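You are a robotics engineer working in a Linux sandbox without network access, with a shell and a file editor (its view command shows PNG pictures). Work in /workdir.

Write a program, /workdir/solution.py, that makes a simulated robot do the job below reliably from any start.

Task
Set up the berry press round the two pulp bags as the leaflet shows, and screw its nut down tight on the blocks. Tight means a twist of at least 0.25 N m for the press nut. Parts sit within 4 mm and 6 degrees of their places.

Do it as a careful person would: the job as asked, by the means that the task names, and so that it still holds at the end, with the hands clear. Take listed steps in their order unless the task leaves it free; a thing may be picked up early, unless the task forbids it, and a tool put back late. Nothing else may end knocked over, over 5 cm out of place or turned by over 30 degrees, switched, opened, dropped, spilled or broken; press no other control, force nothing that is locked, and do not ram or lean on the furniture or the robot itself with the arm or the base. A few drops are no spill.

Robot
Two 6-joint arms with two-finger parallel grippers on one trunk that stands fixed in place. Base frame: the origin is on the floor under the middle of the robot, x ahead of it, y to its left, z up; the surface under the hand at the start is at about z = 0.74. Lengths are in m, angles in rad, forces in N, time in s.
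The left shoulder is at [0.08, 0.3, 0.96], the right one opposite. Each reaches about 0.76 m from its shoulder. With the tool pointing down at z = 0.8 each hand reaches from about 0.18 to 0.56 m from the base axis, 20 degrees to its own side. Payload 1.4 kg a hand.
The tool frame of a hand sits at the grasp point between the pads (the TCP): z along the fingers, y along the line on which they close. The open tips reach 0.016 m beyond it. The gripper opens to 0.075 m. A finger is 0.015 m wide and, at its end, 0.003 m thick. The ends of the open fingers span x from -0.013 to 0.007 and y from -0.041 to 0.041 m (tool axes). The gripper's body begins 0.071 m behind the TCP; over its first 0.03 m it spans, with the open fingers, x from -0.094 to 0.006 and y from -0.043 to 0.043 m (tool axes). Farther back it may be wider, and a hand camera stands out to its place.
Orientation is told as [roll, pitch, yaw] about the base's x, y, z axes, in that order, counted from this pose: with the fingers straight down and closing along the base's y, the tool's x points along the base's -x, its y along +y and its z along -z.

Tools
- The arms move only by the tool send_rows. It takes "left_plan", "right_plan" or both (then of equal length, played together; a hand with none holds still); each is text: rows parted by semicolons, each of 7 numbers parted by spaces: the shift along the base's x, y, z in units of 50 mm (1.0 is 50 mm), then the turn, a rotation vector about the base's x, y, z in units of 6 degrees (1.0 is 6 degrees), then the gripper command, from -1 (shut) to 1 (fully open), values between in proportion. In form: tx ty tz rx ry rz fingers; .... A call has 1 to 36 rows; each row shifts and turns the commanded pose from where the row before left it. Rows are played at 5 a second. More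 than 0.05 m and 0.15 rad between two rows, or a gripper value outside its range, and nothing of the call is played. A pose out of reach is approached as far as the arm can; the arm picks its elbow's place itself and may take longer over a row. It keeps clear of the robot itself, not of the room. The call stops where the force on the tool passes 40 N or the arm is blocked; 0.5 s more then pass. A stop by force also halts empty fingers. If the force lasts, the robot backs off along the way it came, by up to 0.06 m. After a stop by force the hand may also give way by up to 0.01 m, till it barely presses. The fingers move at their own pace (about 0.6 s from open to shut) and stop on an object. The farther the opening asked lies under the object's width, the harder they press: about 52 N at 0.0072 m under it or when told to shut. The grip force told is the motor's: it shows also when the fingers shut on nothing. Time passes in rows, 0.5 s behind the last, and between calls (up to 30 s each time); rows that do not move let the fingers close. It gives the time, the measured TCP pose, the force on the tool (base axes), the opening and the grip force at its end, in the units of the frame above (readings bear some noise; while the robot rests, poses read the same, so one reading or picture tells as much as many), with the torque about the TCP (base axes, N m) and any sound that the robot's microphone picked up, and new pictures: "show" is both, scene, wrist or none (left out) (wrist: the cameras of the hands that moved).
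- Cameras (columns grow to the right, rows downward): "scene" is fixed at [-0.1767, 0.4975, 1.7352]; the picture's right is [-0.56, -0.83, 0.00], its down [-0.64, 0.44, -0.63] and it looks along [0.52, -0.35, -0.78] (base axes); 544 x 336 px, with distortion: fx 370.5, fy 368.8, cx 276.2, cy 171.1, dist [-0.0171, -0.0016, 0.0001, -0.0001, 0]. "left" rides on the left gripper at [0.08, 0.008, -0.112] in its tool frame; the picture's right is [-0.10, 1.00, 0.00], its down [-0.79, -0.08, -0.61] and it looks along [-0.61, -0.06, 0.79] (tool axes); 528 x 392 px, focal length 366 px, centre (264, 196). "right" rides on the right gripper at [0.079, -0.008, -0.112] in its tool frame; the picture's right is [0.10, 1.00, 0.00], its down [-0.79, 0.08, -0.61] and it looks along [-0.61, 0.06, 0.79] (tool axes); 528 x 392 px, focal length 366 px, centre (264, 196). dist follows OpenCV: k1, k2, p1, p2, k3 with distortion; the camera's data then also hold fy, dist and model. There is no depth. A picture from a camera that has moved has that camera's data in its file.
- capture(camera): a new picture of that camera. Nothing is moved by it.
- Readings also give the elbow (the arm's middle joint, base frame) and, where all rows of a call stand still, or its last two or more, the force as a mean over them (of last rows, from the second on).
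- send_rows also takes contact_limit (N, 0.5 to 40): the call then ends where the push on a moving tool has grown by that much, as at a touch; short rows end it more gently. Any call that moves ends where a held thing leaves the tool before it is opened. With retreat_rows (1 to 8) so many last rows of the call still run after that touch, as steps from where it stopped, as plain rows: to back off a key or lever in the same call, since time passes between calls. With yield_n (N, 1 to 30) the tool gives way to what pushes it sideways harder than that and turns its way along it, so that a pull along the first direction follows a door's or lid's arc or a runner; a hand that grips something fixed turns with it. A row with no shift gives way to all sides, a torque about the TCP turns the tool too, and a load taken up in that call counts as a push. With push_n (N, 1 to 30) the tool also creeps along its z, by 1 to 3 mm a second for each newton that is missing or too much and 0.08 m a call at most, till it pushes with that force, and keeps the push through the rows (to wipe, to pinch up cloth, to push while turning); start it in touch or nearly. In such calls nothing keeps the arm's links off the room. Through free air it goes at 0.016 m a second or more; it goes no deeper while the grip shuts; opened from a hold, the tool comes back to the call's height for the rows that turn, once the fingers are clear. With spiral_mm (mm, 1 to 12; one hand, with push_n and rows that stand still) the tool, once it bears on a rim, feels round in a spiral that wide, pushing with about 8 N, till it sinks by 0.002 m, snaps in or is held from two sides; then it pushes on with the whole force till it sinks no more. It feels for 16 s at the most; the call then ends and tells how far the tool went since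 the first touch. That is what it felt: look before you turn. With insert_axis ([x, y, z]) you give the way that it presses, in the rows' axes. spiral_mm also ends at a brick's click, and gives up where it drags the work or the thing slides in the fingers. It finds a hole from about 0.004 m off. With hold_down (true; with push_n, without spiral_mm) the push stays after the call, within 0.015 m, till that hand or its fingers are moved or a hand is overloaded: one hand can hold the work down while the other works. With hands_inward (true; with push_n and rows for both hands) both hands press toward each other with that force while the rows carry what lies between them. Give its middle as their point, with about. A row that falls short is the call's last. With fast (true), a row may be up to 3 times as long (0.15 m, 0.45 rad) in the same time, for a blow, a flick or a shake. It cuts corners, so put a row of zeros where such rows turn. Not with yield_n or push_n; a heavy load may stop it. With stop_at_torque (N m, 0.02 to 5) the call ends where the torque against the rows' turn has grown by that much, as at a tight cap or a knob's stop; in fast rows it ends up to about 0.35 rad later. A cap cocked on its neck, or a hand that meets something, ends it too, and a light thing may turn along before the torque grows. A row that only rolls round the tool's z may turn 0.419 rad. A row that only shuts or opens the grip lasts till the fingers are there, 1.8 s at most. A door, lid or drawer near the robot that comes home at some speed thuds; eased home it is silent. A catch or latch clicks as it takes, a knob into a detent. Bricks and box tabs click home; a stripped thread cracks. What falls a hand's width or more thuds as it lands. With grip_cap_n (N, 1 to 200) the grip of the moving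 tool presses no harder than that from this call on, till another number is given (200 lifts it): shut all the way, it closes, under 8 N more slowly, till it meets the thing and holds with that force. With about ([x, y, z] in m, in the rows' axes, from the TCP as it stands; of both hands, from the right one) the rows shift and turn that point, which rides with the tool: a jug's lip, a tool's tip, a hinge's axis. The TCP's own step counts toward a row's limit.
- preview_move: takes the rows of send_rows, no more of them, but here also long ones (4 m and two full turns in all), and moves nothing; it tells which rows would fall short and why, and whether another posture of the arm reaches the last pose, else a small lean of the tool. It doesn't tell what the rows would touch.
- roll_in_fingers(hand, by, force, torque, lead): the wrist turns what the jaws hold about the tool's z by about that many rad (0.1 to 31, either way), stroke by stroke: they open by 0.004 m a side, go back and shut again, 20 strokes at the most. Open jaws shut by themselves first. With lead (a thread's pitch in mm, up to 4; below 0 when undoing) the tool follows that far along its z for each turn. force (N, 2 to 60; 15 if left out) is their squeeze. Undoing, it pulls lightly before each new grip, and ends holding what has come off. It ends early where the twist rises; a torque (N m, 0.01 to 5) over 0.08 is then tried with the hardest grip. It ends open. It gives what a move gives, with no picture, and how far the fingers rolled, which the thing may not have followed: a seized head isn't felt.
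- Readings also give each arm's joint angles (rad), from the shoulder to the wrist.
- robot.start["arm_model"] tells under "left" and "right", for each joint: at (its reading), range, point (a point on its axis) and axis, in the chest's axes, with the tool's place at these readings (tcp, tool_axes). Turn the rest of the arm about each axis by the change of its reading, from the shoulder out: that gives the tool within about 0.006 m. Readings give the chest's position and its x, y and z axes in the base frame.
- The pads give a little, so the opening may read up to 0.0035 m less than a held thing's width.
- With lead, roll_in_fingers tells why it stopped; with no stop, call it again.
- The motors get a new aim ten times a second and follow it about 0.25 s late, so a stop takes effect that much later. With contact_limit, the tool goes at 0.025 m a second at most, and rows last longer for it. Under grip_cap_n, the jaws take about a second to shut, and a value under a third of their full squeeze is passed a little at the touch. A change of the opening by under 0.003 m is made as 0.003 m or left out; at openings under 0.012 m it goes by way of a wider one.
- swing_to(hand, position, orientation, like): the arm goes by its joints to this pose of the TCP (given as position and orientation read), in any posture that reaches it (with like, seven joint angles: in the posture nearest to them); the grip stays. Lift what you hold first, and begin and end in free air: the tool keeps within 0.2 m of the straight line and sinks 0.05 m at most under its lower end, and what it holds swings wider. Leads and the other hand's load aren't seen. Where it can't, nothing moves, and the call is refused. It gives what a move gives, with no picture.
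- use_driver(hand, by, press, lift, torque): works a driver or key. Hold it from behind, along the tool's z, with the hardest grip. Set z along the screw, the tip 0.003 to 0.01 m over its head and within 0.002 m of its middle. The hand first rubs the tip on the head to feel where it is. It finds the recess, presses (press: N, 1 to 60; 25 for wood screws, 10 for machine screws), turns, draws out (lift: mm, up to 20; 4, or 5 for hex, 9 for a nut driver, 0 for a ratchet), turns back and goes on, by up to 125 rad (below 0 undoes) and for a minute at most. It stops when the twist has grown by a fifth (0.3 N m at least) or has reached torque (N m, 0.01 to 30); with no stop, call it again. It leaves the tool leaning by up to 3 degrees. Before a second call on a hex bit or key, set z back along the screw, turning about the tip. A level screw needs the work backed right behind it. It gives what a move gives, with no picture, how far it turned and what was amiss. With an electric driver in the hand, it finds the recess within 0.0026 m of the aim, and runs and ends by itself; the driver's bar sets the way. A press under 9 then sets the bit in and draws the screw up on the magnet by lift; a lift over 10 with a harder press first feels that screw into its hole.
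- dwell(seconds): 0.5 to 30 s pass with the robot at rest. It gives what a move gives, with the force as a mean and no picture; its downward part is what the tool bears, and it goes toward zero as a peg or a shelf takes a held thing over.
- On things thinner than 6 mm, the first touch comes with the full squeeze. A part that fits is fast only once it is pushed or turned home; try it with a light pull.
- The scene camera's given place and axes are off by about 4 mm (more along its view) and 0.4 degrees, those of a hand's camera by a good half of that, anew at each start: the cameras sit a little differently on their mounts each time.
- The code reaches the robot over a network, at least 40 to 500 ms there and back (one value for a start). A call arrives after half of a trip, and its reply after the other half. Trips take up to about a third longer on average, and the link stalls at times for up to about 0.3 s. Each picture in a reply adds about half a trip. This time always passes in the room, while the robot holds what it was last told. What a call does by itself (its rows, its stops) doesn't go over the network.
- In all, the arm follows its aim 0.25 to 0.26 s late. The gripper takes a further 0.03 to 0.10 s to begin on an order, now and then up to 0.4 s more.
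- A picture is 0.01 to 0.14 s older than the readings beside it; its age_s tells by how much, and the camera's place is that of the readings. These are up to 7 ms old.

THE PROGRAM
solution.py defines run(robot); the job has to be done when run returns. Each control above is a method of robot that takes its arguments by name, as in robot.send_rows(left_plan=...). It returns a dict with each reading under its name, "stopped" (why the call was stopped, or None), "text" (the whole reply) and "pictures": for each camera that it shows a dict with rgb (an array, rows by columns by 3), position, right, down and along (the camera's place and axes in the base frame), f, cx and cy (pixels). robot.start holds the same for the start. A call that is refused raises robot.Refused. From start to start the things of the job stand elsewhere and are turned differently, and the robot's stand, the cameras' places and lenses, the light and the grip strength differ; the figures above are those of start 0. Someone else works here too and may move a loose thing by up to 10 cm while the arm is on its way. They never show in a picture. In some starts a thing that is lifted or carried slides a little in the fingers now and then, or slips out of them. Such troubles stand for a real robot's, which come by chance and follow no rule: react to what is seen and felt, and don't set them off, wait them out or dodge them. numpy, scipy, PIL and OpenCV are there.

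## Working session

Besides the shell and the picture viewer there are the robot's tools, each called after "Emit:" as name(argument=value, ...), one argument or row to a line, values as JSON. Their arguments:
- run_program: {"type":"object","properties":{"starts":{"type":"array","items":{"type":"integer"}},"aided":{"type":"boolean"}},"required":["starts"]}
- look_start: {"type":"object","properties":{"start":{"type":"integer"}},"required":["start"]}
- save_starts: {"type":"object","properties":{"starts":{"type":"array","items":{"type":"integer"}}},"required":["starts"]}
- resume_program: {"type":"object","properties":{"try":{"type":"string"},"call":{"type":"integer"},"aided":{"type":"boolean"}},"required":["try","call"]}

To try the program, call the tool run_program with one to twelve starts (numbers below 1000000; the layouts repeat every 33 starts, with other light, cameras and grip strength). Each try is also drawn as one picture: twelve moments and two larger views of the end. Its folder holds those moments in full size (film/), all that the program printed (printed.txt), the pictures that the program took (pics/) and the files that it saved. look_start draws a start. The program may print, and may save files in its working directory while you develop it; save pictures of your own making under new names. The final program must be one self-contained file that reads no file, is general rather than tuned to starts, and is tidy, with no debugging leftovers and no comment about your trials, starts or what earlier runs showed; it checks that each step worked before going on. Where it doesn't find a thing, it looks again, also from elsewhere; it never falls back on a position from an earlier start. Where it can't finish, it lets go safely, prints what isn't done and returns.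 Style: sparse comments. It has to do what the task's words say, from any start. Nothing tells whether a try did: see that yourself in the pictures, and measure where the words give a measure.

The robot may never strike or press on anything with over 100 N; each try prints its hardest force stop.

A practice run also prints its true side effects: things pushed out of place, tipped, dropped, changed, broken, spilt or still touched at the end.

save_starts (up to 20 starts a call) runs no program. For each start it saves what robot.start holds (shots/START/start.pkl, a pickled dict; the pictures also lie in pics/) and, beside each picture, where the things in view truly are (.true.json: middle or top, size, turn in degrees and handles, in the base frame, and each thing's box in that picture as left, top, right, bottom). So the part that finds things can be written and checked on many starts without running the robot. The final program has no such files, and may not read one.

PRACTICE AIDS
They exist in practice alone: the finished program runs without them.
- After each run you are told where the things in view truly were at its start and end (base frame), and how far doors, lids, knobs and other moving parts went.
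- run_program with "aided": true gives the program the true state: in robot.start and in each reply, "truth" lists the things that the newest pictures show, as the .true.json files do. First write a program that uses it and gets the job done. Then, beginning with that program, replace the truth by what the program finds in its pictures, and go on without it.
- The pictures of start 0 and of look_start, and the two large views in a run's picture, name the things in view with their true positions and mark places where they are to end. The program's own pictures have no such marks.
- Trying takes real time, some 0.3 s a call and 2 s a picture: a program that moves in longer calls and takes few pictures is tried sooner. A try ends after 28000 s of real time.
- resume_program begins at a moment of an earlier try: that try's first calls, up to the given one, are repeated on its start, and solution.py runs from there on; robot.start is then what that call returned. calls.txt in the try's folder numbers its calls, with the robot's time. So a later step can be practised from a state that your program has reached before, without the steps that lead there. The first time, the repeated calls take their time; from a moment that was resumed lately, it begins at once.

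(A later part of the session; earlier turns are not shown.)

```bash
cd /workdir; cat src/p6_drive.py src/p7_scene.py src/p8_find.py
```

```text
# ---------------------------------------------------------------- moving

WIDEST = 0.075
STICTION = np.array([1.4, 3.2, 1.5, 8.8, 8, 9.6]) * 1e-3


class Shot:
    """A wrist picture, with how both arms stood when it was taken."""

    def __init__(self, arm, view, arms):
        self.arm, self.view = arm, view
        self.stance = {a: (a.q.copy(), a.opening) for a in arms}
        self.eye = arm.eye(arm.q)


class Driver:
    """Plays joint paths as rows, leading each joint by what its friction takes away."""

    def __init__(self, robot):
        self.robot = robot
        self.arms = [Arm(robot.start, side) for side in SIDES]
        self.tone = {arm: table_tone(robot.start["pictures"][arm.side]["rgb"]) for arm in self.arms}

    def shot(self, arm, picture):
        tone = self.tone[arm]
        self.tone[arm] = tone + (table_tone(picture["rgb"], tone) - tone) * (0.4, 0.4, 1)
        arm.view = View(picture, self.tone[arm])
        return Shot(arm, arm.view, self.arms)

    def capture(self, arm):
        return self.shot(arm, self.robot.capture(camera=arm.side)["pictures"][arm.side])

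    def paced(self, arm, corners, pace, origin=None):
        """Joint positions, one a row, from the origin (or where the arm is) through the corners, easing in and out."""
        corners = np.vstack([arm.q if origin is None else origin, corners])
        fine = np.vstack([np.linspace(a, b, 8, endpoint=False) for a, b in zip(corners, corners[1:])] + [corners[-1]])
        tool = arm.forward(fine)[3]
        step = gap(tool[:-1], tool[1:])
        effort = np.max([norm(step[:, :3]), norm(step[:, 3:]) * 0.28, np.abs(np.diff(fine, axis=0)).max(1) * 0.28], 0)
        along = np.r_[0, np.cumsum(effort + 1e-9)]
        count = math.ceil(along[-1] / pace)
        speed = np.minimum(np.minimum(np.arange(count + 2), np.arange(count + 2)[::-1]) + 1, 3) if count > 2 else np.ones(count)
        at = np.cumsum(speed) / speed.sum() * along[-1]
        return np.array([np.interp(at, along, column) for column in fine.T]).T

    def play(self, paths, hold=2, free=True, look=False, **options):
        """Returns the reply, with "halted" telling whether the paths were cut short, and the pictures as "shots"."""
        length, commands = max(map(len, paths.values())) + hold, {}
        for arm, path in paths.items():
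            before = np.vstack([[arm.q] * 4, path])[:len(path)]
            lead = STICTION * np.tanh((path - before) / (0.55 * STICTION + 0.001)) - arm.bias - arm.sag(path)
            command = np.clip(path + lead, arm.limits[:, 0] + 0.005, arm.limits[:, 1] - 0.005)
            commands[arm] = command[np.minimum(np.arange(length), len(path) - 1)]
        reply = self.send(commands, look, **options)
        for arm, path in paths.items():
            if free and not reply["halted"]:
                arm.bias = np.clip(arm.bias + 0.5 * (arm.q - path[-1]), -0.03, 0.03)
        return reply

    def send(self, commands, look=False, **options):
        rows = {}
        for arm, command in commands.items():
            tool = arm.forward(np.vstack([arm.command, command]))[3]
            rows[arm] = gap(tool[:-1], tool[1:])
        split = np.max([np.ceil(np.maximum(norm(r[:, :3]) / 0.049, norm(r[:, 3:]) / 0.148) + 1e-9) for r in rows.values()], 0)
        for arm, r in rows.items():
            r = np.repeat(r / split[:, None], split.astype(int), 0) / np.repeat([0.05, 6 * DEG], 3)
            rows[arm] = [" ".join("%.5f" % v for v in [*row, 2 * arm.asked / WIDEST - 1]) for row in r]
        for first in range(0, int(split.sum()), 36):
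            plans = {arm.side + "_plan": ";".join(r[first:first + 36]) for arm, r in rows.items()}
            show = "wrist" if look and first + 36 >= split.sum() else "none"
            try:
                reply = dict(self.robot.send_rows(show=show, **plans, **options))
            except self.robot.Refused as refusal:
                raise Setback(f"a move was refused: {refusal}")
            reply["halted"] = bool(reply["stopped"]) or "out of reach" in reply["text"]
            if reply["halted"]:
                break
        for arm in self.arms:
            arm.update(reply)
        for arm, command in commands.items():
            arm.command = arm.q if reply["halted"] else command[-1]
        pictures = reply.get("pictures") or {}
        reply["shots"] = [self.shot(arm, pictures[arm.side]) if arm.side in pictures else self.capture(arm)
                          for arm in commands if look]
        return reply

    def jaws(self, arm, opening, rows=2, **options):
        arm.asked = min(opening, WIDEST)
        return self.send({arm: np.array([arm.command] * rows)}, **options)


# ---------------------------------------------------------------- keeping track

STANDING = spread((6, 6, 0.3), (0.3, 0.3, 6))
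FITTED = spread((5, 5, 0.3), (0.3, 0.3, 2.5))
TUMBLED = spread((6, 6, 3), (4, 4, 6))
MODEL_ERROR = dict(bag=spread(0.5, 0.8), leaflet=spread(3, 1), press=spread(0.25, 0.12), half=spread(0.25, 0.2),
                   finger=spread(0.5, 0.4), staple=spread(0.2, 0.6))


class Thing:
    """A thing's pose is in the base frame, or in the tool frame while an arm holds it."""

    def __init__(self, kind, T, slot):
        self.kind, self.shape, self.T, self.slot = kind, SHAPES[kind], T, slot
        self.holder, self.side, self.tries = None, None, 0

    def where(self, q=None):
        return self.holder.hand(q) @ self.T if self.holder else self.T

    def middle(self):
        return apply(self.where(), self.shape.centre)


class Fit:
    """How well a thing's model sits on a picture: edge points tried, share of them matched, share of its own colour."""

    def __init__(self, count=0, edges=0.0, colour=0.0):
        self.count, self.edges, self.colour = count, edges, colour
        self.good = count >= 15 and edges > 0.36 and colour > 0.4
        self.gone = count >= 25 and colour < 0.25
        self.bad = self.gone or count >= 25 and edges < 0.25


class Scene:
    def __init__(self, arms):
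        self.arms, self.things = arms, []
        self.slots = {arm: slice(42 * i, 42 * i + 42) for i, arm in enumerate(arms)}
        self.P = np.diag(np.tile(CALIBRATION_SPREAD, 2) ** 2)
        self.posture = {arm: arm.q for arm in arms}
        self.table = None

    def of(self, kind):
        return [t for t in self.things if t.kind == kind]

    def add(self, kind, T, cov):
        self.things.append(Thing(kind, T, slice(len(self.P), len(self.P) + 6)))
        self.P = block_diag(self.P, cov)
        return self.things[-1]

    def put(self, thing, T, cov, holder=None):
        thing.T, thing.holder = T, holder
        self.P[thing.slot], self.P[:, thing.slot] = 0, 0
        self.loosen(thing, cov)

    def loosen(self, thing, cov):
        self.P[thing.slot, thing.slot] += cov

    def state(self):
        return self.P.copy(), [(t, t.T) for t in self.things], [a.calibration for a in self.arms], dict(self.posture)

    def restore(self, state, step=None):
        P, things, calibrations, posture = state
        step = np.zeros(len(P)) if step is None else step
        self.P, self.things, self.posture = P.copy(), [t for t, _ in things], dict(posture)
        for thing, T in things:
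            thing.T = nudged(T, step[thing.slot])
        for arm, c in zip(self.arms, calibrations):
            arm.calibration = c + step[self.slots[arm]]

    def age(self, shot):
        """The part of an arm's error that no calibration explains fades as the arm moves."""
        for arm, (q, _) in shot.stance.items():
            keep = math.exp(-np.abs(q - self.posture[arm]).max() / 0.5 - 0.01)
            drift = np.arange(len(self.P))[self.slots[arm]][DRIFT]
            self.P[drift] *= keep
            self.P[:, drift] *= keep
            self.P[drift, drift] += (1 - keep ** 2) * CALIBRATION_SPREAD[DRIFT] ** 2
            arm.calibration = np.r_[arm.calibration[:DRIFT.start], keep * arm.calibration[DRIFT]]
            self.posture[arm] = q

    def render(self, shot):
        shot.eye = shot.arm.eye(shot.stance[shot.arm][0])
        bodies = [(t.shape, t.where(shot.stance[t.holder][0] if t.holder else None)) for t in self.things]
        bodies += shot.arm.bodies(*shot.stance[shot.arm])[:3] + [(SHAPES["shelf"], pose())]
        bodies += [body for arm in self.arms if arm is not shot.arm for body in arm.bodies(*shot.stance[arm])]
        return Render(shot.view, shot.eye, bodies)

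    def sensitivity(self, arm, q, frame):
        """The pose of an arm's hand or camera, and its twist for each unit of the state."""
        T = frame(np.tile(q, (43, 1)), arm.calibration + np.vstack([np.zeros(42), np.eye(42) * 1e-5]))
        A = np.zeros((6, len(self.P)))
        A[:, self.slots[arm]] = gap(T[0], T[1:]).T * 1e5
        return T[0], A

    def evidence(self, shot, render, wanted):
        """For each wanted thing and finger in view: its edge points, and how they move with the state."""
        eye, camera = self.sensitivity(shot.arm, shot.stance[shot.arm][0], shot.arm.eye)
        hands = {a: self.sensitivity(a, q, lambda q, c: a.links(q, c)[3]) for a, (q, _) in shot.stance.items()}
        for k, thing in enumerate(self.things + ["finger_a", "finger_b"]):
            edge = render.edges(k) if thing in wanted else None
            if edge is None or len(edge["points"]) < 8:
                continue
            finger, (shape, T) = isinstance(thing, str), render.things[k]
            holder, origin = shot.arm if finger else thing.holder, apply(T, shape.centre)
            M = -carried(origin - eye[:3, 3]) @ camera
            axes = np.eye(6)
            if holder:
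                hand, twist = hands[holder]
                M += carried(origin - hand[:3, 3]) @ twist
                axes = block_diag(hand[:3, :3], hand[:3, :3])
            if not finger:
                M[:, thing.slot] += carried(origin - T[:3, 3]) @ axes
            W = apply(T, edge["points"])
            C, n = apply(inv(eye), W), edge["normal"]
            g = (np.c_[n, -(n * C[:, :2]).sum(1) / C[:, 2]] * shot.view.f / C[:, 2:]) @ eye[:3, :3].T
            depth = np.r_[origin - eye[:3, 3], 0, 0, 0] * max(0.004, 0.3 * MM / shape.radius)
            error = MODEL_ERROR.get("finger" if finger else thing.kind, spread(0.25, 0.35)) + np.outer(depth, depth)
            yield dict(thing=thing, index=k, edge=edge, pix=shot.view.project(C), M=M, error=error,
                       J=np.c_[g, np.cross(W - origin, g)], blur=np.maximum(0.8, 0.3 * MM * shot.view.f / C[:, 2]))

    def solve(self, items, step, rounds):
        """Annealed least squares on the edge matches. Returns the step from the prior state, and the new covariance."""
        M = np.vstack([item["M"] for item in items])
        C = M @ self.P @ M.T + block_diag(*[item["error"] for item in items])
        prior = -M @ step
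        z = np.zeros(len(M))
        for share in np.linspace(0, 1, rounds):
            H, b = [], []
            for item, twist in zip(items, z.reshape(-1, 6)):
                J, (strength, offset) = item["J"], item["matches"]
                width = np.maximum(item["blur"], item["reach"] * 0.55 * 0.22 ** share)
                w = strength * np.exp(-0.5 * ((offset - (J @ twist)[:, None]) / width[:, None]) ** 2)
                total = w.sum(1)
                item["matched"] = total / (total + 0.15)
                weight = 0.3 * item["matched"] / width ** 2
                H.append(J.T @ (J * weight[:, None]))
                b.append(J.T @ (weight * (w * offset).sum(1) / (total + 1e-9)))
            H = block_diag(*H)
            gain = np.linalg.inv(np.eye(len(M)) + H @ C)
            y = gain @ (np.concatenate(b) - H @ prior)
            z = prior + C @ y
        PM = self.P @ M.T
        P = self.P - PM @ gain @ H @ PM.T
        return PM @ y, (P + P.T) / 2

    def observe(self, shot, wanted=None):
        """Updates the state from one picture. Returns a Fit for each thing."""
        self.age(shot)
        wanted = self.things + ["finger_a", "finger_b"] * (not shot.arm.load) if wanted is None else wanted
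        prior, step, reaches, fits = self.state(), np.zeros(len(self.P)), {}, {t: Fit() for t in self.things}
        for _ in range(5):
            render = self.render(shot)
            items = list(self.evidence(shot, render, wanted))
            if not items:
                self.restore(prior)
                return fits
            for item in items:
                C = item["M"] @ self.P @ item["M"].T + item["error"]
                doubt = math.sqrt(((item["J"] @ C) * item["J"]).sum(1).mean())
                last = reaches.get(item["thing"])
                item["reach"] = reaches[item["thing"]] = int(np.clip(last / 2.2 if last else 2.5 * doubt + 3, 4, 48))
                item["matches"] = shot.view.matches(item["pix"], item["edge"], item["reach"])
            before = step
            step, P = self.solve(items, before, 6)
            if max(item["reach"] for item in items) <= 5:
                break
            self.restore(prior, step)
        owner, stuff = render.thing[render.face], np.minimum(render.stuff[render.face], UNSEEN)
        colour = np.take_along_axis(shot.view.chance, stuff[..., None], 2)[..., 0]
        for item in items:
            own = colour[(owner == item["index"]) & (stuff != UNSEEN)]
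            fits[item["thing"]] = Fit(len(item["pix"]), item["matched"].mean(), own.mean() if len(own) else 1.0)
        misfits = [item["thing"] for item in items if item["matched"].mean() < 0.28]
        if misfits:
            self.restore(prior)
            return {**self.observe(shot, [t for t in wanted if t not in misfits]), **{t: fits[t] for t in misfits}}
        self.restore(prior, step)
        self.P, shot.eye = P, shot.arm.eye(shot.stance[shot.arm][0])
        return fits


# ---------------------------------------------------------------- finding things

# how each kind may lie on the table (a turn, in degrees), the usual way first
RESTS = dict(bag=[(0, 0, 0), (0, -90, 0), (0, 90, 0)], half=[(0, 0, 0), (0, 90, 0), (0, -90, 0), (0, 180, 0)],
             staple=[(90, 0, 0), (180, 0, 0), (0, 90, 0)], nut=[(0, 0, 0), (180, 0, 0), (119.5, 0, 0)],
             board=[(0, 0, 0), (0, 180, 0), (0, 133, 0), (0, -126, 0), (0, -90, 0)])


def rests_of(kind):
    """The poses in which a thing lies still, with its middle over the origin."""
    shape, rests = SHAPES[kind], []
    for R in rot(np.multiply(RESTS.get(kind, [(0, 0, 0)]), DEG)):
        low = (shape.verts @ R[2]).min() if R[2, 2] < 0.9 else 0
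        rests.append(pose(R, -np.r_[R[:2] @ shape.centre, low]))
    return rests


def upset(kind, up):
    """How far a thing is turned from its usual rest, if `up` is the upward direction in its own frame."""
    alike = up @ rests_of(kind)[0][2, :3]
    if kind in ("staple", "block"):
        alike = norm(up[..., 1:]) if kind == "block" else np.abs(alike)
    return np.arccos(np.clip(alike, -1, 1))


def tipping(kind):
    """For all upward directions (a tree): the height of a thing's balance point, and how upset it may end if let go."""
    shape, n = SHAPES[kind], np.arange(4000) + 0.5
    z, turns = 1 - 2 * n / len(n), n * math.pi * (3 - math.sqrt(5))
    ups = cKDTree(np.c_[np.sqrt(1 - z * z) * np.cos(turns), np.sqrt(1 - z * z) * np.sin(turns), z])
    height, near = ((shape.balance - shape.verts) @ ups.data.T).max(0), ups.query(ups.data, 30)[1]
    end = near[np.arange(len(n)), height[near[:, :12]].argmin(1)]
    for _ in range(8):
        end = end[end]
    return ups, height, upset(kind, ups.data[end])[near].max(1)


class Hull:
    """For each small cell over the table and each material, how well the pictures agree that it is there."""
    STEP = np.array([5, 5, 10]) * MM
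    CORNER = np.array([0.14, -0.75, TABLE + 0.002])
    COUNT = (175, 300, 10)

    def __init__(self, scene, shots):
        self.cells = self.CORNER + self.STEP * np.moveaxis(np.indices(self.COUNT), 0, -1)
        cells = self.cells.reshape(self.COUNT[0], -1, 3).astype(np.float32)
        support, allowed = np.zeros(cells.shape[:2] + (8,), np.float32), np.ones(cells.shape[:2] + (8,), np.float32)
        for shot in shots:
            eye, render = shot.eye, scene.render(shot)
            hidden = cv2.dilate((render.thing[render.face] >= len(scene.things)).astype(np.uint8), np.ones((13, 13)))
            at = shot.view.project(apply(inv(eye).astype(np.float32), cells)).astype(np.float32)
            chance = shot.view.chance * (1 - hidden[..., None])
            seen = np.dstack([cv2.remap(cv2.blur(chance[..., k:k + 4], (3, 3)), at, None, cv2.INTER_LINEAR) for k in (0, 4)])
            support += seen
            others = seen[..., 1:].sum(2, keepdims=True)
            allowed *= 1 - 0.85 * seen[..., :1] - 0.25 * (others - seen)
        self.value = (allowed * np.minimum(support / 1.5, 1)).reshape(self.COUNT + (8,))
        self.blue = support.reshape(self.value.shape)[:, :, 0, BLUE] > 0.8

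    def table(self):
        """Lower and upper corner of the table top, as far as it was seen."""
        blue = cv2.morphologyEx(self.blue.astype(np.uint8), cv2.MORPH_OPEN, np.ones((3, 3))) > 0
        xs, ys = self.cells[blue.sum(1) > 25, 0, 0, 0], self.cells[0, blue.sum(0) > 20, 0, 1]
        return np.array([(xs.min(), ys.min()), (xs.max(), ys.max())])

    def index(self, P):
        return np.round((P - self.CORNER) / self.STEP).astype(int)

    def clear(self, shape, T):
        near = norm(self.cells - apply(T, shape.centre)) < shape.radius + 0.01
        near[near] = shape.distance(apply(inv(T), self.cells[near]), 0.02) < 0.012
        self.value[near] *= 0.1

    def candidates(self, kind, rest, area, count, spacing=10):
        """The best poses for a kind of thing that lies on the table as in pose `rest`, with its middle in `area`."""
        shape, rng = SHAPES[kind], np.random.default_rng(0)
        P, N, stuff = shape.cloud(shape.radius / 14)
        inner, outer = apply(rest, P - 0.002 * N), P + 0.011 * N
        free = shape.distance(outer, 0.02) > 0.008
        outer = apply(rest, outer)
        top = self.STEP[2] * (self.COUNT[2] - 0.6)
        a, b = (rng.permutation(np.flatnonzero(m))[:130] for m in ((inner[:, 2] < top) & (stuff < UNSEEN),
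                                                                   free & (outer[:, 2] > -0.002) & (outer[:, 2] < top) & (stuff < UNSEEN)))
        points, stuff = np.vstack([inner[a], outer[b]]), np.r_[stuff[a], stuff[b]]
        weight = np.r_[np.full(len(a), 1 / len(a)), np.full(len(b), -0.8 / len(b))].astype(np.float32)
        pad = int(shape.radius / self.STEP[0]) + 4
        value = np.pad(self.value, ((pad, pad), (pad, pad), (0, 0), (0, 0)))
        main = np.bincount(stuff).argmax()
        busy = cv2.blur(self.value[..., main].max(2), (pad, pad)) > 0.06
        xy = self.cells[:, :, 0, :2]
        spots = np.argwhere(busy & ((xy > area[0]) & (xy < area[1])).all(-1) & (np.indices(busy.shape).sum(0) % 2 == 0))
        if not len(spots):
            return []
        yaws, strides = np.arange(0, 360, spacing) * DEG, np.array(value.strides) // 4
        first = (spots + pad) @ strides[:2]
        scores = np.array([value.ravel()[first[:, None] + np.c_[np.round(np.maximum(points @ turn(UP, yaw).T / self.STEP, (-999, -999, 0))),
                                                                stuff].astype(int) @ strides] @ weight for yaw in yaws])
        found, period = [], math.pi if kind in ("block", "nut", "holder", "loaded_holder") and not lean_of(rest) else 2 * math.pi
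        while len(found) < count and scores.max() > 0.08:
            i, j = np.unravel_index(scores.argmax(), scores.shape)
            found.append((scores[i, j], flat(*xy[tuple(spots[j])], TABLE, yaws[i]) @ rest))
            alike = np.abs((yaws - yaws[i] + period / 2) % period - period / 2) < 16 * DEG
            scores[np.ix_(alike, norm(spots - spots[j]) * self.STEP[0] < 0.3 * shape.radius)] = -1
        return found


def best_shots(shots, shape, T, count):
    """The pictures that show most of a thing."""
    points, shares = apply(T, shape.cloud(shape.radius / 4)[0]), []
    for shot in shots:
        C = apply(inv(shot.eye), points)
        pix = shot.view.project(C)
        hidden = np.abs(pix[:, 0] - shot.view.cx) < pix[:, 1] - 130
        shares.append((shot.view.inside(pix) & ~hidden & (pix[:, 1] < 335)).mean() * min(1, 0.4 / norm(C).mean()) ** 0.5)
    return [shots[i] for i in np.argsort(shares)[::-1][:count] if shares[i] > 0.1]


def trial(scene, shots, kind, T, cov=STANDING):
    """Fits a thing from a guess, without keeping it. Returns how well it sits in the pictures, and its pose."""
    state, fits = scene.state(), []
    thing = scene.add(kind, T, cov)
    for shot in best_shots(shots, thing.shape, T, 4):
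        eye = shot.eye
        fits.append(scene.observe(shot, [thing])[thing])
        shot.eye = eye
        if len(fits) == 2 and not any(fit.good for fit in fits) and any(fit.bad for fit in fits):
            break
    T = thing.T
    scene.restore(state)
    counts = np.array([min(fit.count, 60) for fit in fits])
    return counts @ np.array([fit.edges * min(1, fit.colour / 0.6) for fit in fits]) / (counts.sum() + 8), T


def recalibrate(scene, shots):
    """Works the pictures through from scratch, starting at the present estimate."""
    scene.P = block_diag(np.diag(np.tile(CALIBRATION_SPREAD, 2) ** 2) * 0.3, *[FITTED] * len(scene.things))
    press = scene.things[0]
    ordered = best_shots(shots, press.shape, press.T, len(shots))
    for shot in ordered + [s for s in shots if s not in ordered]:
        scene.observe(shot)


def find_press(scene, shots):
    found = Hull(scene, shots).candidates("press", pose(), [(0.3, -0.4), (0.8, 0.4)], 1, 360)
    if found:
        press = scene.add("press", found[0][1], spread((15, 15, 0.2), (0.2, 0.2, 8)))
        for shot in best_shots(shots, press.shape, press.T, len(shots)):
            scene.observe(shot)
        recalibrate(scene, shots)
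        for shot in shots:
            scene.render(shot)


def find_part(scene, shots, hull, kind, hints=()):
    """Adds a thing of this kind to the scene if the pictures show one more of them. Hints are poses to try first."""
    def rounds():
        yield [(T, TUMBLED if kind != "staple" else spread(2, 2)) for T in hints]
        for rest in rests_of(kind):
            cov = TUMBLED if lean_of(rest) else STANDING * (4 if kind == "leaflet" else 1)
            yield [(T, cov) for _, T in hull.candidates(kind, rest, scene.table + [[0.01], [-0.01]], 12)]

    best = 0.45, None, None
    for guesses in rounds():
        for T, cov in guesses:
            if best[0] < 0.68 and all(norm(t.middle() - apply(T, t.shape.centre)) > 0.015 for t in scene.of(kind)):
                best = max(best, (*trial(scene, shots, kind, T, cov), cov), key=lambda tried: tried[0])
        if best[0] > 0.56:
            break
    if best[1] is not None:
        hull.clear(SHAPES[kind], best[1])
        return scene.add(kind, *best[1:])


def count_staves(scene, shots):
    """A basket half looks much the same when it is turned by one stave, so the neighbouring poses are tried too."""
    for half in [half for half in scene.of("half") if not half.side]:
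        scene.things.remove(half)
        tried = [trial(scene, shots, "half", half.T @ flat(0, 0, 0, k * (STAVES[1] - STAVES[0]) * DEG), FITTED) for k in (0, -1, 1)]
        scene.things.append(half)
        score, T = max(tried, key=lambda option: option[0])
        if score > tried[0][0] + 0.03:
            scene.put(half, T, FITTED)
```

```bash
cd /workdir; cat src/p90_plan.py src/p91_goals.py
```

```text
# ---------------------------------------------------------------- planning

LIFT, BACK_OFF = 0.042 * UP, -0.042 * UP
TIP = np.array([0.002, 0, 0.014])
HAND = np.insert(np.vstack([SHAPES[name].verts for name in ("finger_a", "palm", "left_camera")]), 3, 1, 1).T
PICK_GAPS, RELEASE_GAP = (0.02, 0.011), 0.008
SLIDING_FRICTION, DRAG_FORCE = 0.7, 11
CRANK, CRANK_LIFT, TIP_LAG = np.array([0.044, 0, 0.016]), 0.028 * UP, 10 * DEG


def contacts(kind):
    """Where fingertips may hold a thing: place, height of the tips, closing direction, width (mm) and cost."""
    if kind == "bag":
        for y, z in itertools.product(range(-32, 33, 8), (34, 43)):
            outer = math.sqrt(62 ** 2 - max(abs(y) - 8, 0) ** 2)
            yield ((outer + 10) / 2, y, z), X, outer - 10, (y / 24) ** 2 + (z - 34) / 25
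    elif kind == "half":
        for a in STAVES * DEG:
            out = turn(UP, a) @ X
            yield 70.5 * out + 80.5 * UP, out, 8.6, a * a
    elif kind == "staple":
        for y, z in itertools.product(range(-12, 13, 3), (27, 32)):
            yield (0, y, z), X, 33.6, (y / 7) ** 2 + (z - 27) / 10
    elif kind == "board":
        for y, z in itertools.product(range(-30, 31, 10), (18, 23)):
            yield (34, y, z), X, 17.2, (y / 45) ** 2 + (z - 18) / 10
    elif kind == "block":
        for x, z in itertools.product(range(-45, 46, 9), (5, 11)):
            yield (x, 0, z), Y, 25.6, (x / 45) ** 2 + (z - 5) / 15
    elif kind == "nut":
        for a, z in itertools.product(range(-36, 37, 12), (10, 16)):
            yield (0, 0, z), turn(UP, a * DEG) @ Y, 33.8, (a / 50) ** 2 + (z - 10) / 15


def upright_grips(kind):
    """Tool poses that close on the contacts from above, at every tilt, with their widths and costs."""
    tip = SHAPES["finger_a"].cloud(MM)[0]
    tip = tip[tip[:, 2] > -0.006] * (1, 0, 1)
    tilts = np.arange(-84, 85, 4 if kind == "staple" else 7)
    for (point, closing, width, cost), tilt, sign in itertools.product(contacts(kind), tilts, (1, -1)):
        y, z = sign * closing, turn(closing, tilt * DEG) @ -UP
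        R = np.c_[np.cross(y, z), y, z]
        pad = tip @ R.T
        pad = pad[pad[:, 2] - pad[:, 2].min() < SHAPES[kind].hi[2] - point[2] * MM]
        place = np.multiply(point, MM) - np.r_[(pad.min(0) + pad.max(0))[:2] / 2, pad[:, 2].min()]
        if (np.abs(pad + place - SHAPES[kind].centre) < SHAPES[kind].hi - SHAPES[kind].centre).all(1).sum() > 80:
            yield pose(R, place), width * MM, cost + (tilt / 50) ** 2


def any_grips(kind):
    """Tool poses that pinch a thing between two facing surfaces, from any side, with their widths and costs."""
    shape, rng = SHAPES[kind], np.random.default_rng(0)
    P, N, _ = shape.cloud(shape.radius / 12)
    for i in rng.integers(len(P), size=6000):
        depth = (P[i] - P) @ N[i]
        facing = (N @ N[i] < -0.94) & (depth > 0.004) & (depth < WIDEST - 0.006) & (norm(P[i] - P - np.outer(depth, N[i])) < shape.radius / 16)
        if facing.any():
            width, x = depth[facing].max(), unit(np.cross(N[i], rng.normal(size=3)))
            z, middle = np.cross(x, N[i]), P[i] - N[i] * width / 2
            yield pose(np.c_[x, N[i], z], middle - rng.uniform(0.005, 0.011) * z), width, (norm(middle - shape.balance) / 0.04) ** 2


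class Grips:
    """Those of some tool poses, in a thing's own frame, at which the hand is clear of the thing."""

    def __init__(self, kind, rows, shifts=(0,)):
        self.T, self.width, self.cost = map(np.array, zip(*rows))
        for shift, (name, side) in itertools.product(shifts, (("finger_a", 1), ("finger_b", -1), ("palm", 0), ("left_camera", 0))):
            S = self.T @ pose(p=np.outer(self.width + RELEASE_GAP, side * Y / 2) + shift)
            free = SHAPES[kind].distance(apply(S, SHAPES[name].probes), 0.003).min(1) > 0.002
            self.T, self.width, self.cost = self.T[free], self.width[free], self.cost[free]


GRIPS = {kind: Grips(kind, upright_grips(kind)) for kind in WEIGHT}


def apart(shape, T, obstacles, far):
    """The least distance from a shape, at each of the poses T, to some (shape, pose) pairs."""
    least = np.full(len(T), far)
    for obstacle, S in obstacles:
        M = inv(S) @ T
        c = apply(M, shape.centre)
        near = norm(c - np.clip(c, obstacle.lo, obstacle.hi)) < shape.radius + least
        if near.any():
            least[near] = np.minimum(least[near], obstacle.distance(apply(M[near], shape.probes), least[near].max()).min(1))
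    return least


class Site:
    """A place to put a thing: its pose there, which may follow the estimate, and the way in as shifts from that pose.

    The thing may be let go at an offset, from which it drops or tips into its resting pose.
    """

    def __init__(self, rest, entry, side=None, cost=0.0, offset=pose()):
        self.rest, self.entry, self.side, self.cost, self.offset = rest, np.array(entry), side, cost, offset

    def where(self):
        return self.rest() @ self.offset


class Planner:
    def __init__(self, scene):
        self.scene, self.rng = scene, np.random.default_rng(0)
        self.shunned = {arm: [] for arm in scene.arms}

    def obstacles(self, skip=()):
        return [(t.shape, t.where()) for t in self.scene.things if t not in skip] + [(SHAPES["shelf"], pose())]

    def room(self, shape, T, obstacles, far, floor=TABLE):
        """Like apart(), but also minds the table top and the walls along its far and right edges."""
        P = apply(T, shape.probes)
        (_, right), (back, _) = self.scene.table
        planes = np.min([P[..., 2] - floor, back - P[..., 0], P[..., 1] - right], 0).min(1)
        return np.minimum(planes, apart(shape, T, obstacles, far))

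    def clearance(self, arm, q, opening, skip=(), far=0.015, others=(), load=None):
        """The free space round an arm and its load at each posture; `others` are further (shape, pose) pairs."""
        bodies = arm.bodies(q, opening)
        obstacles = self.obstacles([*skip, load]) + list(others)
        moving = bodies[:6] + ([(load.shape, bodies[2][1] @ load.T)] if load else [])
        least = np.full(len(q), far)
        for k, (shape, T) in enumerate(moving):
            own = [] if k in (4, 5) else bodies[6:] if k == 2 else bodies[5:]
            least = np.minimum(least, self.room(shape, T, obstacles + own, far, TABLE - 0.003 * (k < 2)))
        return least

    def other_arm(self, arm):
        return [body for a in self.scene.arms if a is not arm for body in a.bodies(a.q, a.opening)]

    def route(self, arm, goal, start=None):
        """The corners of a short clear joint path, or None."""
        start = arm.q if start is None else start
        opening = arm.opening if arm.load else max(arm.opening, arm.asked)
        free = lambda q: self.clearance(arm, q, opening, (), 0.025, self.other_arm(arm), arm.load)
        ends = np.minimum(free(np.array([start, goal])) * 0.6, 0.012) - 0.001
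        heights = [arm.forward(q)[3][2, 3] for q in (start, goal)]
        ways = [[]] + [[arm.raised(q, max(level - z, 0), pull * (level > z)) for q, z in zip((start, goal), heights)]
                       for level in np.arange(0.82, 1.12, 0.03) for pull in (0, 0.05, 0.1)]
        for _ in range(150):
            via = [arm.raised(start + (goal - start) * t, self.rng.uniform(0, 0.22), self.rng.uniform(-0.04, 0.16))
                   for t in (0, self.rng.uniform(0.2, 0.8), 1)]
            via = np.clip(via + self.rng.normal(0, 0.08, (3, 6)), arm.limits[:, 0] + 0.04, arm.limits[:, 1] - 0.04)
            ways.append(list(via[self.rng.random(3) < 0.7]))
        ways = [np.array([start, *way, goal]) for way in ways]
        lengths = [norm(np.diff(way, axis=0) * (0.5, 0.5, 0.35, 0.2, 0.15, 0.08)) for way in ways]
        order = np.argsort([length.sum() + 0.15 * (k > 30) for k, length in enumerate(lengths)])
        for margin in (0.02, 0.008):
            for k in order:
                along = np.r_[0, np.cumsum(lengths[k] + 1e-9)]
                for step in (0.045, 0.009):
                    at = np.arange(step / 2, along[-1], step)
                    q = np.array([np.interp(at, along, column) for column in ways[k].T]).T
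                    needed = np.minimum(np.minimum(ends[0] + 0.15 * at, ends[1] + 0.15 * (along[-1] - at)), margin)
                    if len(q) and (free(q) < needed).any():
                        break
                else:
                    return ways[k][1:]
        return None

    def reach_cost(self, arm, at, shifts=(LIFT,)):
        """How hard it is to reach tool poses and to shift them, and those postures. Poses that went wrong cost more."""
        q = arm.reach(np.array([shifted(at, d) for d in (0, *shifts)]))
        slack = arm.slack(q).min(0)
        cost = np.where(slack > 0.04, np.maximum(1 - slack / 0.35, 0) ** 2, np.inf)
        for T in self.shunned[arm]:
            difference = (at - T)[..., :3, :] * [[4, 4, 4, 30], [4, 4, 4, 30], [4, 4, 4, 8]]
            cost += 2 * np.exp(-(difference ** 2).sum((-1, -2)))
        return cost, q

    def tightness(self, arm, postures, opening, skip=()):
        """The cost of the least clearance in each column of postures."""
        least = np.full(postures.shape[1], 0.015)
        for q in postures:
            live = least > 0.003
            if live.any():
                least[live] = np.minimum(least[live], self.clearance(arm, q[live], np.broadcast_to(opening, len(q))[live], skip))
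        return np.where(least > 0.003, 2.5 * (1 - least / 0.015) ** 2 + 6 * np.maximum(1 - least / 0.007, 0) ** 2, np.inf)

    def hold_costs(self, arm, thing, tools, width, shifts=(LIFT,), gaps=PICK_GAPS):
        """The cost of holding a thing at tool poses that are reached by some shifts, for each gap beside the fingers."""
        reach, q = self.reach_cost(arm, tools, shifts)
        q = np.concatenate([q, [q[0] + share * (q[1] - q[0]) for share in (0.25, 0.5)]])
        costs = np.full((len(gaps), len(tools)), np.inf)
        for k, spare in enumerate(gaps):
            ok = reach + k < costs.min(0)
            costs[k, ok] = reach[ok] + k + self.tightness(arm, q[:, ok], np.minimum(width[ok] + spare, WIDEST), [thing])
        return costs

    def grip_cost(self, arm, thing, site=None, at=None, among=slice(None)):
        """The cost of each grip for putting a thing at a site, or else for picking it up (were it `at` another pose)."""
        grips = GRIPS[thing.kind]
        tools = (site.where() if site else thing.where() if at is None else at) @ grips.T
        cost, way = np.full(len(tools), np.inf), (site.entry, [RELEASE_GAP]) if site else ()
        cost[among] = self.hold_costs(arm, thing, tools[among], grips.width[among], *way).min(0)
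        return cost + (site.cost if site else np.where(np.abs(tools[:, 2, 1]) < 0.27, grips.cost, np.inf))

    def landing(self, arm, sites):
        """The best of some sites for an arm's load as it now sits in the fingers."""
        if not sites:
            return None
        tools = np.array([site.where() for site in sites]) @ inv(arm.load.T)
        way = norm(gap(arm.hand(), tools) * np.repeat([3, 0.3], 3)) + [site.cost for site in sites]
        costs = {k: way[k] + self.hold_costs(arm, arm.load, tools[k:k + 1], np.array([arm.opening]), sites[k].entry, [RELEASE_GAP]).min()
                 for k in np.argsort(self.reach_cost(arm, tools)[0] + way)[:40]}
        best = min(costs, key=costs.get)
        return sites[best] if np.isfinite(costs[best]) else None

    def on_table(self, shape, T):
        (near, right), (back, left) = self.scene.table + [[0.015], [-0.015]]
        P = apply(T, shape.probes[::4])[..., :2]
        return ((P.min(-2) > (near, right)) & (P.max(-2) < (back, left))).all(-1)

    def spots(self, thing):
        """Free places on the table where a thing could be put down for a new grip."""
        x, y, yaw = self.rng.uniform((0.24, -0.45, 0), (0.52, 0.45, 2 * math.pi), (1500, 3)).T
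        rests = rests_of(thing.kind)
        own = max(rests, key=lambda rest: rest[2, :3] @ thing.where()[2, :3])
        T = flat(x, y, TABLE, yaw) @ np.array([rests[0], own] * (len(x) // 2))
        T = T[self.on_table(thing.shape, T)]
        T = T[apart(thing.shape, T, self.obstacles([thing]), 0.016) > 0.015][:500]
        return [Site(lambda S=S: S, [LIFT]) for S in T]

    def choose(self, things, sites, stands=()):
        """The next move toward one of the sites: arm, thing, grip and site, which may be a stop on the way."""
        arms = self.scene.arms
        picks = {(arm, t): self.grip_cost(arm, t) for arm in arms for t in things}
        puts = {(arm, s): self.grip_cost(arm, things[0], s) for arm in arms for s in sites}
        moves = [(picks[arm, t] + puts[arm, s], arm, t, s) for arm in arms for t in things for s in sites]
        cost, arm, thing, site = min(moves, key=lambda move: move[0].min())
        best = cost.min(), (arm, thing, int(cost.argmin()), site)
        onward = {arm: np.min([puts[arm, s] for s in sites], 0) + GRIPS[thing.kind].cost for arm in arms}
        if best[0] > min(c.min() for c in onward.values()) + 3:
            for t in things:
                for spots in (stands, self.spots(t)):
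                    stop = self.stopover(t, spots, {a: picks[a, t] for a in arms}, onward)
                    best = min(best, stop, key=lambda option: option[0])
                    if np.isfinite(stop[0]):
                        break
        return best[1] if np.isfinite(best[0]) else None

    def stopover(self, thing, spots, inward, onward):
        """The cheapest spot where a grip that can take the thing now gives way to one that can put it in its place."""
        grips, poses, stages = GRIPS[thing.kind], np.array([s.where() for s in spots]), []
        if not spots:
            return np.inf, None
        usable = np.any([(row @ grips.T @ HAND).min(1) > TABLE for row in np.unique(poses[:, 2].round(4), axis=0)], 0)
        for costs in (inward, onward):
            stage = {}
            for arm, cost in costs.items():
                among = np.argsort(np.where(usable, cost, np.inf))[:min(np.isfinite(cost[usable]).sum(), 20000 // len(spots))]
                if len(among):
                    stage[arm] = among, cost[among] + self.reach_cost(arm, poses[:, None] @ grips.T[among])[0]
            if not stage:
                return np.inf, None
            stages.append(stage)
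        way = 2 * norm(apply(poses, thing.shape.centre) - thing.middle()) + 1.5
        rough = way + sum(np.min([cost.min(1) for _, cost in stage.values()], 0) for stage in stages)
        best = np.inf, None
        for k in np.argsort(rough)[:30]:
            if rough[k] >= best[0] - 0.3:
                break
            first = {a: inward[a] + self.grip_cost(a, thing, spots[k], None, among) for a, (among, _) in stages[0].items()}
            second = [onward[a] - grips.cost + self.grip_cost(a, thing, None, poses[k], among) for a, (among, _) in stages[1].items()]
            arm = min(first, key=lambda a: first[a].min())
            total = first[arm].min() + np.min(second) + way[k]
            if total < best[0]:
                best = total, (arm, thing, int(first[arm].argmin()), spots[k])
        return best

    def vantages(self, arm, point, others=()):
        """Postures from which an arm's camera sees a point past the shut fingers, the easiest first."""
        heading = azimuth(point - arm.foot)
        swing, dip, roll, distance = (a.ravel() for a in np.meshgrid(range(-60, 61, 15), range(25, 70, 14), (-40, 0, 40), (0.24, 0.3, 0.36)))
        sight = turn(UP, heading + swing * DEG) @ turn(Y, dip * DEG) @ np.c_[Y, UP, X] @ turn(UP, roll * DEG)
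        q = arm.reach(pose(sight @ turn(X, -14 * DEG), point - distance[:, None] * sight[..., 2]) @ inv(arm.camera))
        q, distance = q[arm.slack(q) > 0.12], distance[arm.slack(q) > 0.12]
        ok = self.clearance(arm, q, np.zeros(len(q)), (), 0.036, self.other_arm(arm) + list(others)) > 0.035
        return q[ok][np.argsort(8 * distance[ok] + 0.3 * norm(q[ok] - arm.q))]

    def watching(self, arm, thing, busy=None):
        """The posture from which an arm's camera sees most of a thing's edges; the other arm will be in posture `busy`."""
        other, best = next(a for a in self.scene.arms if a is not arm), (10, None)
        busy = other.q if busy is None else busy
        postures = self.vantages(arm, apply(thing.where(busy), thing.shape.centre), other.bodies(busy, other.opening))[:90]
        for q in postures[::max(len(postures) // 15, 1)]:
            shot = Shot(arm, arm.view, self.scene.arms)
            shot.stance = {arm: (q, 0.0), other: (busy, other.opening)}
            edge = self.scene.render(shot).edges(self.scene.things.index(thing), 3.0)
            best = max(best, (len(edge["points"]) if edge else 0, q), key=lambda option: option[0])
        return best[1]

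    def pokes(self, arm, points, swings=(-25, 0, 25), pitches=range(0, 81, 8), rolls=range(-90, 91, 45)):
        """Tool poses that put the shut fingertips on some points, for a range of hand attitudes (points by attitudes)."""
        swing, pitch, roll = (a.ravel() * DEG for a in np.meshgrid(swings, pitches, rolls))
        R = turn(UP, azimuth(points.mean(0) - arm.foot) + swing) @ turn(Y, -pitch) @ turn(UP, roll) @ DOWN
        return pose(R, points[:, None] - R @ TIP)

    def stroke(self, nut, hard, last=None):
        """A clockwise push on a handle of the nut: arm, hand attitude, and the azimuths to start, touch and end at.

        A hard push is a short one, made with the side of the fingers so that they can't ride under the handle.
        """
        best = np.inf, None
        for arm, half_turn, behind in itertools.product(self.scene.arms, (0, math.pi), np.array([28, 36, 44]) * DEG):
            heading = azimuth(nut.T[:3, 3] - arm.foot)
            handle = heading + 55 * DEG + (yaw_of(nut.T) + half_turn - heading - 55 * DEG) % (2 * math.pi)
            end = handle - 30 * DEG if hard else heading + 45 * DEG
            if not hard and handle > heading + 235 * DEG:
                continue
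            points = apply(flat(*nut.T[:3, 3], np.linspace(handle + behind, end, 6)), CRANK)
            tools = self.pokes(arm, points, range(-45, 46, 15) if hard else (0,), range(30, 73, 6), (0,))
            cost, q = self.reach_cost(arm, tools)
            cost = cost.max(0) + 3 * (tools[0, :, 2, 0] - 0.67) ** 2 + 2 * behind + (last not in (None, arm))
            cost += 12 * hard * (1 + tools[0, :, :3, 0] @ turn(UP, handle) @ -X / norm(tools[0, :, :2, 0]))
            ok = np.isfinite(cost)
            cost[ok] += 0.3 * self.tightness(arm, np.array([q[0, 0], (2 * q[0, 0] + q[1, 0]) / 3])[:, ok], 0.0)
            ok = np.isfinite(cost)
            cost[ok] += 0.3 * self.tightness(arm, q[0][:, ok], 0.0, [nut])
            if cost.min() < best[0]:
                best = cost.min(), (arm, tools[0, cost.argmin(), :3, :3], handle + behind, handle + TIP_LAG, end)
        return best[1]

    def righting(self, thing):
        """For a thing that has tumbled: arm, grip, width, and a pose over the table from which it tips more upright."""
        shape, count, best = thing.shape, 20000, (np.inf, None)
        grips = Grips(thing.kind, any_grips(thing.kind), (0, BACK_OFF / 3, BACK_OFF))
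        ups, height, outcome = tipping(thing.kind)
        outcome = np.where(outcome < upset(thing.kind, thing.T[2, :3]) - 20 * DEG, 4 * outcome + 40 * height, np.inf)
        attitudes = pose(Rotation.from_quat(self.rng.normal(size=(count, 4))).as_matrix(),
                         self.rng.uniform((0.28, -0.45, TABLE + 0.04), (0.6, 0.45, TABLE + 0.04), (count, 3)))
        for arm in self.scene.arms:
            costs = lambda tools, width, gaps: self.hold_costs(arm, thing, tools, width, [tools[:, :3, :3] @ BACK_OFF, LIFT], gaps).min(0)
            taking = grips.cost + costs(thing.T @ grips.T, grips.width, PICK_GAPS)
            tools = attitudes[np.isfinite(self.reach_cost(arm, attitudes)[0])]
            lowest = (tools[:, 2, :3] @ HAND[:3]).min(1)
            for k in np.argsort(taking)[:min(np.isfinite(taking).sum(), 120)]:
                T = tools @ inv(grips.T[k])
                up = ups.query(T[:, 2, :3])[1]
                lower = apply(T, shape.balance)[:, 2] - height[up] - TABLE - 0.004
                fall = np.maximum(lower - lowest - 0.03, 0)
                T = shifted(T, np.outer(fall - lower, UP))
                cost = taking[k] + outcome[up] + np.where(fall < 0.03, 120 * fall, np.inf) + 2 * tools[:, 2, 1] ** 2
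                near = np.argsort(cost)[:60]
                near = near[(cost[near] < best[0] - 0.3) & self.on_table(shape, T[near])]
                near = near[apart(shape, T[near], self.obstacles([thing]), 0.041) > 0.04][:15]
                if len(near):
                    cost = cost[near] + costs(T[near] @ grips.T[k], np.full(len(near), grips.width[k]), [RELEASE_GAP])
                    best = min(best, (cost.min(), (arm, grips.T[k], grips.width[k], T[near[cost.argmin()]])), key=lambda option: option[0])
        return best[1]

    def touches(self, thing):
        """Where a fingertip can push a thing's side or draw its top along without tipping it: points, normals, directions."""
        T = thing.where()
        P, N, _ = thing.shape.cloud(0.006)
        P, N, middle = apply(T, P), N @ T[:3, :3].T, apply(T, thing.shape.balance)
        base = cv2.convexHull(np.float32(P[P[:, 2] < P[:, 2].min() + 0.002, :2]))
        top = P[(N[:, 2] > 0.9) & (P[:, 2] > P[:, 2].max() - 0.002)]
        for way in turn(UP, np.arange(0, 360, 15) * DEG) @ X if len(top) else ():
            point = top[np.argmin((top - middle) @ way + 3 * np.abs(np.cross(top - middle, way)[:, 2]))] + 0.004 * way
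            pressure = 0.8 * point + 0.2 * middle + SLIDING_FRICTION * (point[2] - TABLE) * way
            if cv2.pointPolygonTest(base, tuple(pressure[:2]), True) > 0:
                yield point, UP, way
        sides = np.flatnonzero((np.abs(N[:, 2]) < 0.2) & (np.abs(P[:, 2] - TABLE - 0.02) < 0.004))
        for k, slant in itertools.product(self.rng.permutation(sides)[:40], (-20, 0, 20)):
            if cv2.pointPolygonTest(base, tuple((P[k] + 0.012 * N[k])[:2]), False) < 0:
                yield P[k], N[k], turn(UP, slant * DEG) @ unit(N[k] * (-1, -1, 0))

    def slides(self, thing):
        """The clear poses that a thing takes as a fingertip moves it over the table, each with its touch and travel."""
        point, normal, way = map(np.array, zip(*self.touches(thing)))
        shape, obstacles, step = thing.shape, self.obstacles([thing]), 0.01
        T, live = np.repeat(thing.where()[None], len(point), 0), np.full(len(point), True)
        least = min(apart(shape, T[:1], obstacles, 0.02)[0] - 0.002, 0.012)
        span = np.where(normal[:, 2] > 0.9, 1, 0.55 * shape.radius)[:, None] ** 2
        for n in range(1, 21):
            middle = apply(T, shape.balance)
            lever = (point + (n - 1) * step * way - middle) * (1, 1, 0)
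            shift = step * unit(span * way + lever * (lever * way).sum(1, keepdims=True))
            spin = np.cross(lever, shift) / span
            share = step / norm(shift + np.cross(spin, lever))[:, None]
            R = rot(spin * share) @ T[:, :3, :3]
            T = pose(R, middle + shift * share - R @ shape.balance)
            facing = (R @ thing.where()[:3, :3].T @ normal[..., None])[..., 0]
            live &= ((facing[:, 2] > 0.9) | ((facing * shift).sum(1) < -0.75 * step)) & self.on_table(shape, T)
            live[live] = apart(shape, T[live], obstacles, 0.02) > least
            yield from ((T[k], point[k], normal[k], n * step * way[k]) for k in np.flatnonzero(live) if n % 2 == 0)

    def shove(self, thing):
        """How to bring a thing within reach: arm, first tool pose, its shift, whether it is on top, and the outcome."""
        slides, grips, arms = list(self.slides(thing)), GRIPS[thing.kind], self.scene.arms
        T = np.array([thing.where()] + [slide[0] for slide in slides])
        tools = T[:, None] @ grips.T[np.argsort(grips.cost * self.rng.random(len(grips.T)))[:80]]
        reach = np.min([self.reach_cost(arm, tools)[0] for arm in arms], 0)
        far = np.min([norm(apply(T, thing.shape.centre)[:, :2] - arm.foot[:2]) for arm in arms], 0)
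        remote = 5 * np.minimum(np.sort(reach)[:, :20], 2).mean(1) + 10 * np.maximum(far - 0.5, 0)
        rough = remote[1:] + [6 * norm(slide[3]) for slide in slides] - 40 * apart(thing.shape, T[1:], self.obstacles([thing]), 0.04)
        best = np.inf, None
        for k in np.argsort(rough)[:150]:
            (end, point, normal, shift), options = slides[k], []
            if rough[k] > best[0] - 1.5:
                break
            on_top = normal[2] > 0.9
            for arm in arms:
                first = point + 0.016 * normal * (not on_top)
                tools = self.pokes(arm, np.linspace(first, point + shift, 6), pitches=range(8, 65, 8))
                cost, q = self.reach_cost(arm, tools)
                cost = cost.max(0) + 0.5 * (1 + tools[0, :, 2, 2]) + 50 * (point[2] - TABLE) * on_top
                pressed = q[0] + arm.give(q[0], TIP, 0.4 * DRAG_FORCE * on_top)
                for postures, skip in ((q[:, 0], [thing] * int(on_top)), (np.concatenate([pressed, q[1, -1:]]), [thing])):
                    ok = rough[k] + cost < best[0]
                    cost[ok] += self.tightness(arm, postures[:, ok], 0.0, skip)
                options.append((rough[k] + cost.min(), (arm, tools[0, cost.argmin()], point + shift - first, on_top, end)))
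            cost, plan = min(options, key=lambda option: option[0])
            if cost < best[0]:
                grip = min(self.grip_cost(arm, thing, at=end).min() for arm in arms)
                cost += 0.5 * min(grip, 12 if remote[k + 1] < remote[0] - 0.3 else np.inf)
                best = min(best, (cost, plan), key=lambda option: option[0])
        return best[1]


# ---------------------------------------------------------------- what the leaflet shows

# kind: height over the table, and the way in as (outward, upward) shifts, all in mm
PLACES = dict(
    bag=(45, [(12, 45), (3, 10)]),
    half=(39.8, [(12, 40), (3, 9)]),
    staple=(95.3, [(0, 40), (0, 28)]),
    board=(107, [(4, 48), (0.8, 34)]),
    block=(143, [(6, 28), (1, 7)]),
    nut=(181, [(0, 35), (0, 18)]),
)
HALF_ROUND = ("bag", "half", "board")
PITCH = 2 * MM


def place_of(scene, kind, side):
    """Where a part belongs. Half-round parts lie on either side of the rib, the others toward its two ends."""
    offset = dict(staple=SOCKET[1], block=24).get(kind, 0)
    T = scene.things[0].T @ flat(side * offset * MM, 0, PLACES[kind][0] * MM, side * math.pi / 2)
    halves = [half for half in scene.of("half") if half.side]
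    if kind == "staple" and len(halves) == 2:
        a, b = (apply(inv(T) @ half.T, SOCKET * (1, -side * half.side, 1) * MM) for half in halves)
        T = T @ flat(*(a + b)[:2] / 2, 0, math.atan((b - a)[1] / (b - a)[0]))
    return T


def yaws_of(kind):
    return np.arange(0, 360, 360 if kind in HALF_ROUND else 15 if kind == "nut" else 180) * DEG


def misfit(scene, thing, side):
    """How far a part is from a place, as a share of what is allowed."""
    T, centre = place_of(scene, thing.kind, side), pose(p=thing.shape.centre)
    if thing.kind == "nut":
        x, y, z = apply(inv(T), thing.where()[:3, 3])
        return max(math.hypot(x, y) / (4 * MM), z / (4 * MM), lean_of(thing.where()) / (6 * DEG))
    error = gap(T @ flat(0, 0, 0, yaws_of(thing.kind)) @ centre, thing.where() @ centre)
    return np.maximum(norm(error[:, :3]) / (4 * MM), norm(error[:, 3:]) / (6 * DEG)).min()


def free_sides(scene, kind):
    return [side for side in (1, -1)[:PARTS[kind]] if all(t.side != side for t in scene.of(kind))]


def sites_of(scene, kind, side):
    """The ways to let a part go at its place: a staple may slide home, also aslant, and a block may tip flat."""
    out = side * scene.things[0].T[:3, 1 if kind in HALF_ROUND else 0]
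    entry = np.array([(a * out + b * UP) * MM for a, b in PLACES[kind][1]])
    variants = [(pose(), entry, 0.0)]
    if kind == "staple":
        variants, mouth = [], pose(p=0.02 * UP)
        for h, slant in itertools.product((6, 11, 16), (0, -11, 11)):
            offset = mouth @ pose(turn(Y, slant * DEG)) @ inv(mouth) @ pose(p=h * MM * UP)
            along = place_of(scene, kind, side)[:3, :3] @ offset[:3, 2]
            variants.append((offset, np.outer(entry[:, 2] - h * MM, along), (h - 6) / 6 + abs(slant) / 8))
    elif kind == "block":
        edge = pose(p=side * SHAPES[kind].hi[1] * Y)
        variants += [(edge @ pose(turn(X, -side * a * DEG)) @ inv(edge), entry, 1 + a / 10) for a in (14, 27)]
    return [Site(lambda Z=Z: place_of(scene, kind, side) @ Z, way, side, cost, inv(Z) @ offset @ Z)
            for offset, way, cost in variants for Z in flat(0, 0, 0, yaws_of(kind))]


def stands_of(scene, kind):
    """Where a staple can be stood for a new grip: in the near sockets, or in an empty seat of its holder."""
    if kind != "staple":
        return []
    stands = [Site(s.rest, s.entry, offset=s.offset) for s in sites_of(scene, kind, -1)[:2]]
    for holder, x, yaw in itertools.product(scene.of("holder"), SEATS, yaws_of(kind)):
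        stands.append(Site(lambda h=holder, T=flat(x * MM, 0, 4 * MM, yaw): h.T @ T, [0.035 * UP, 0.023 * UP], offset=pose(p=0.005 * UP)))
    return [s for s in stands if all(t.holder or norm(t.T[:3, 3] - s.rest()[:3, 3]) > 0.02 for t in scene.of(kind))]
```

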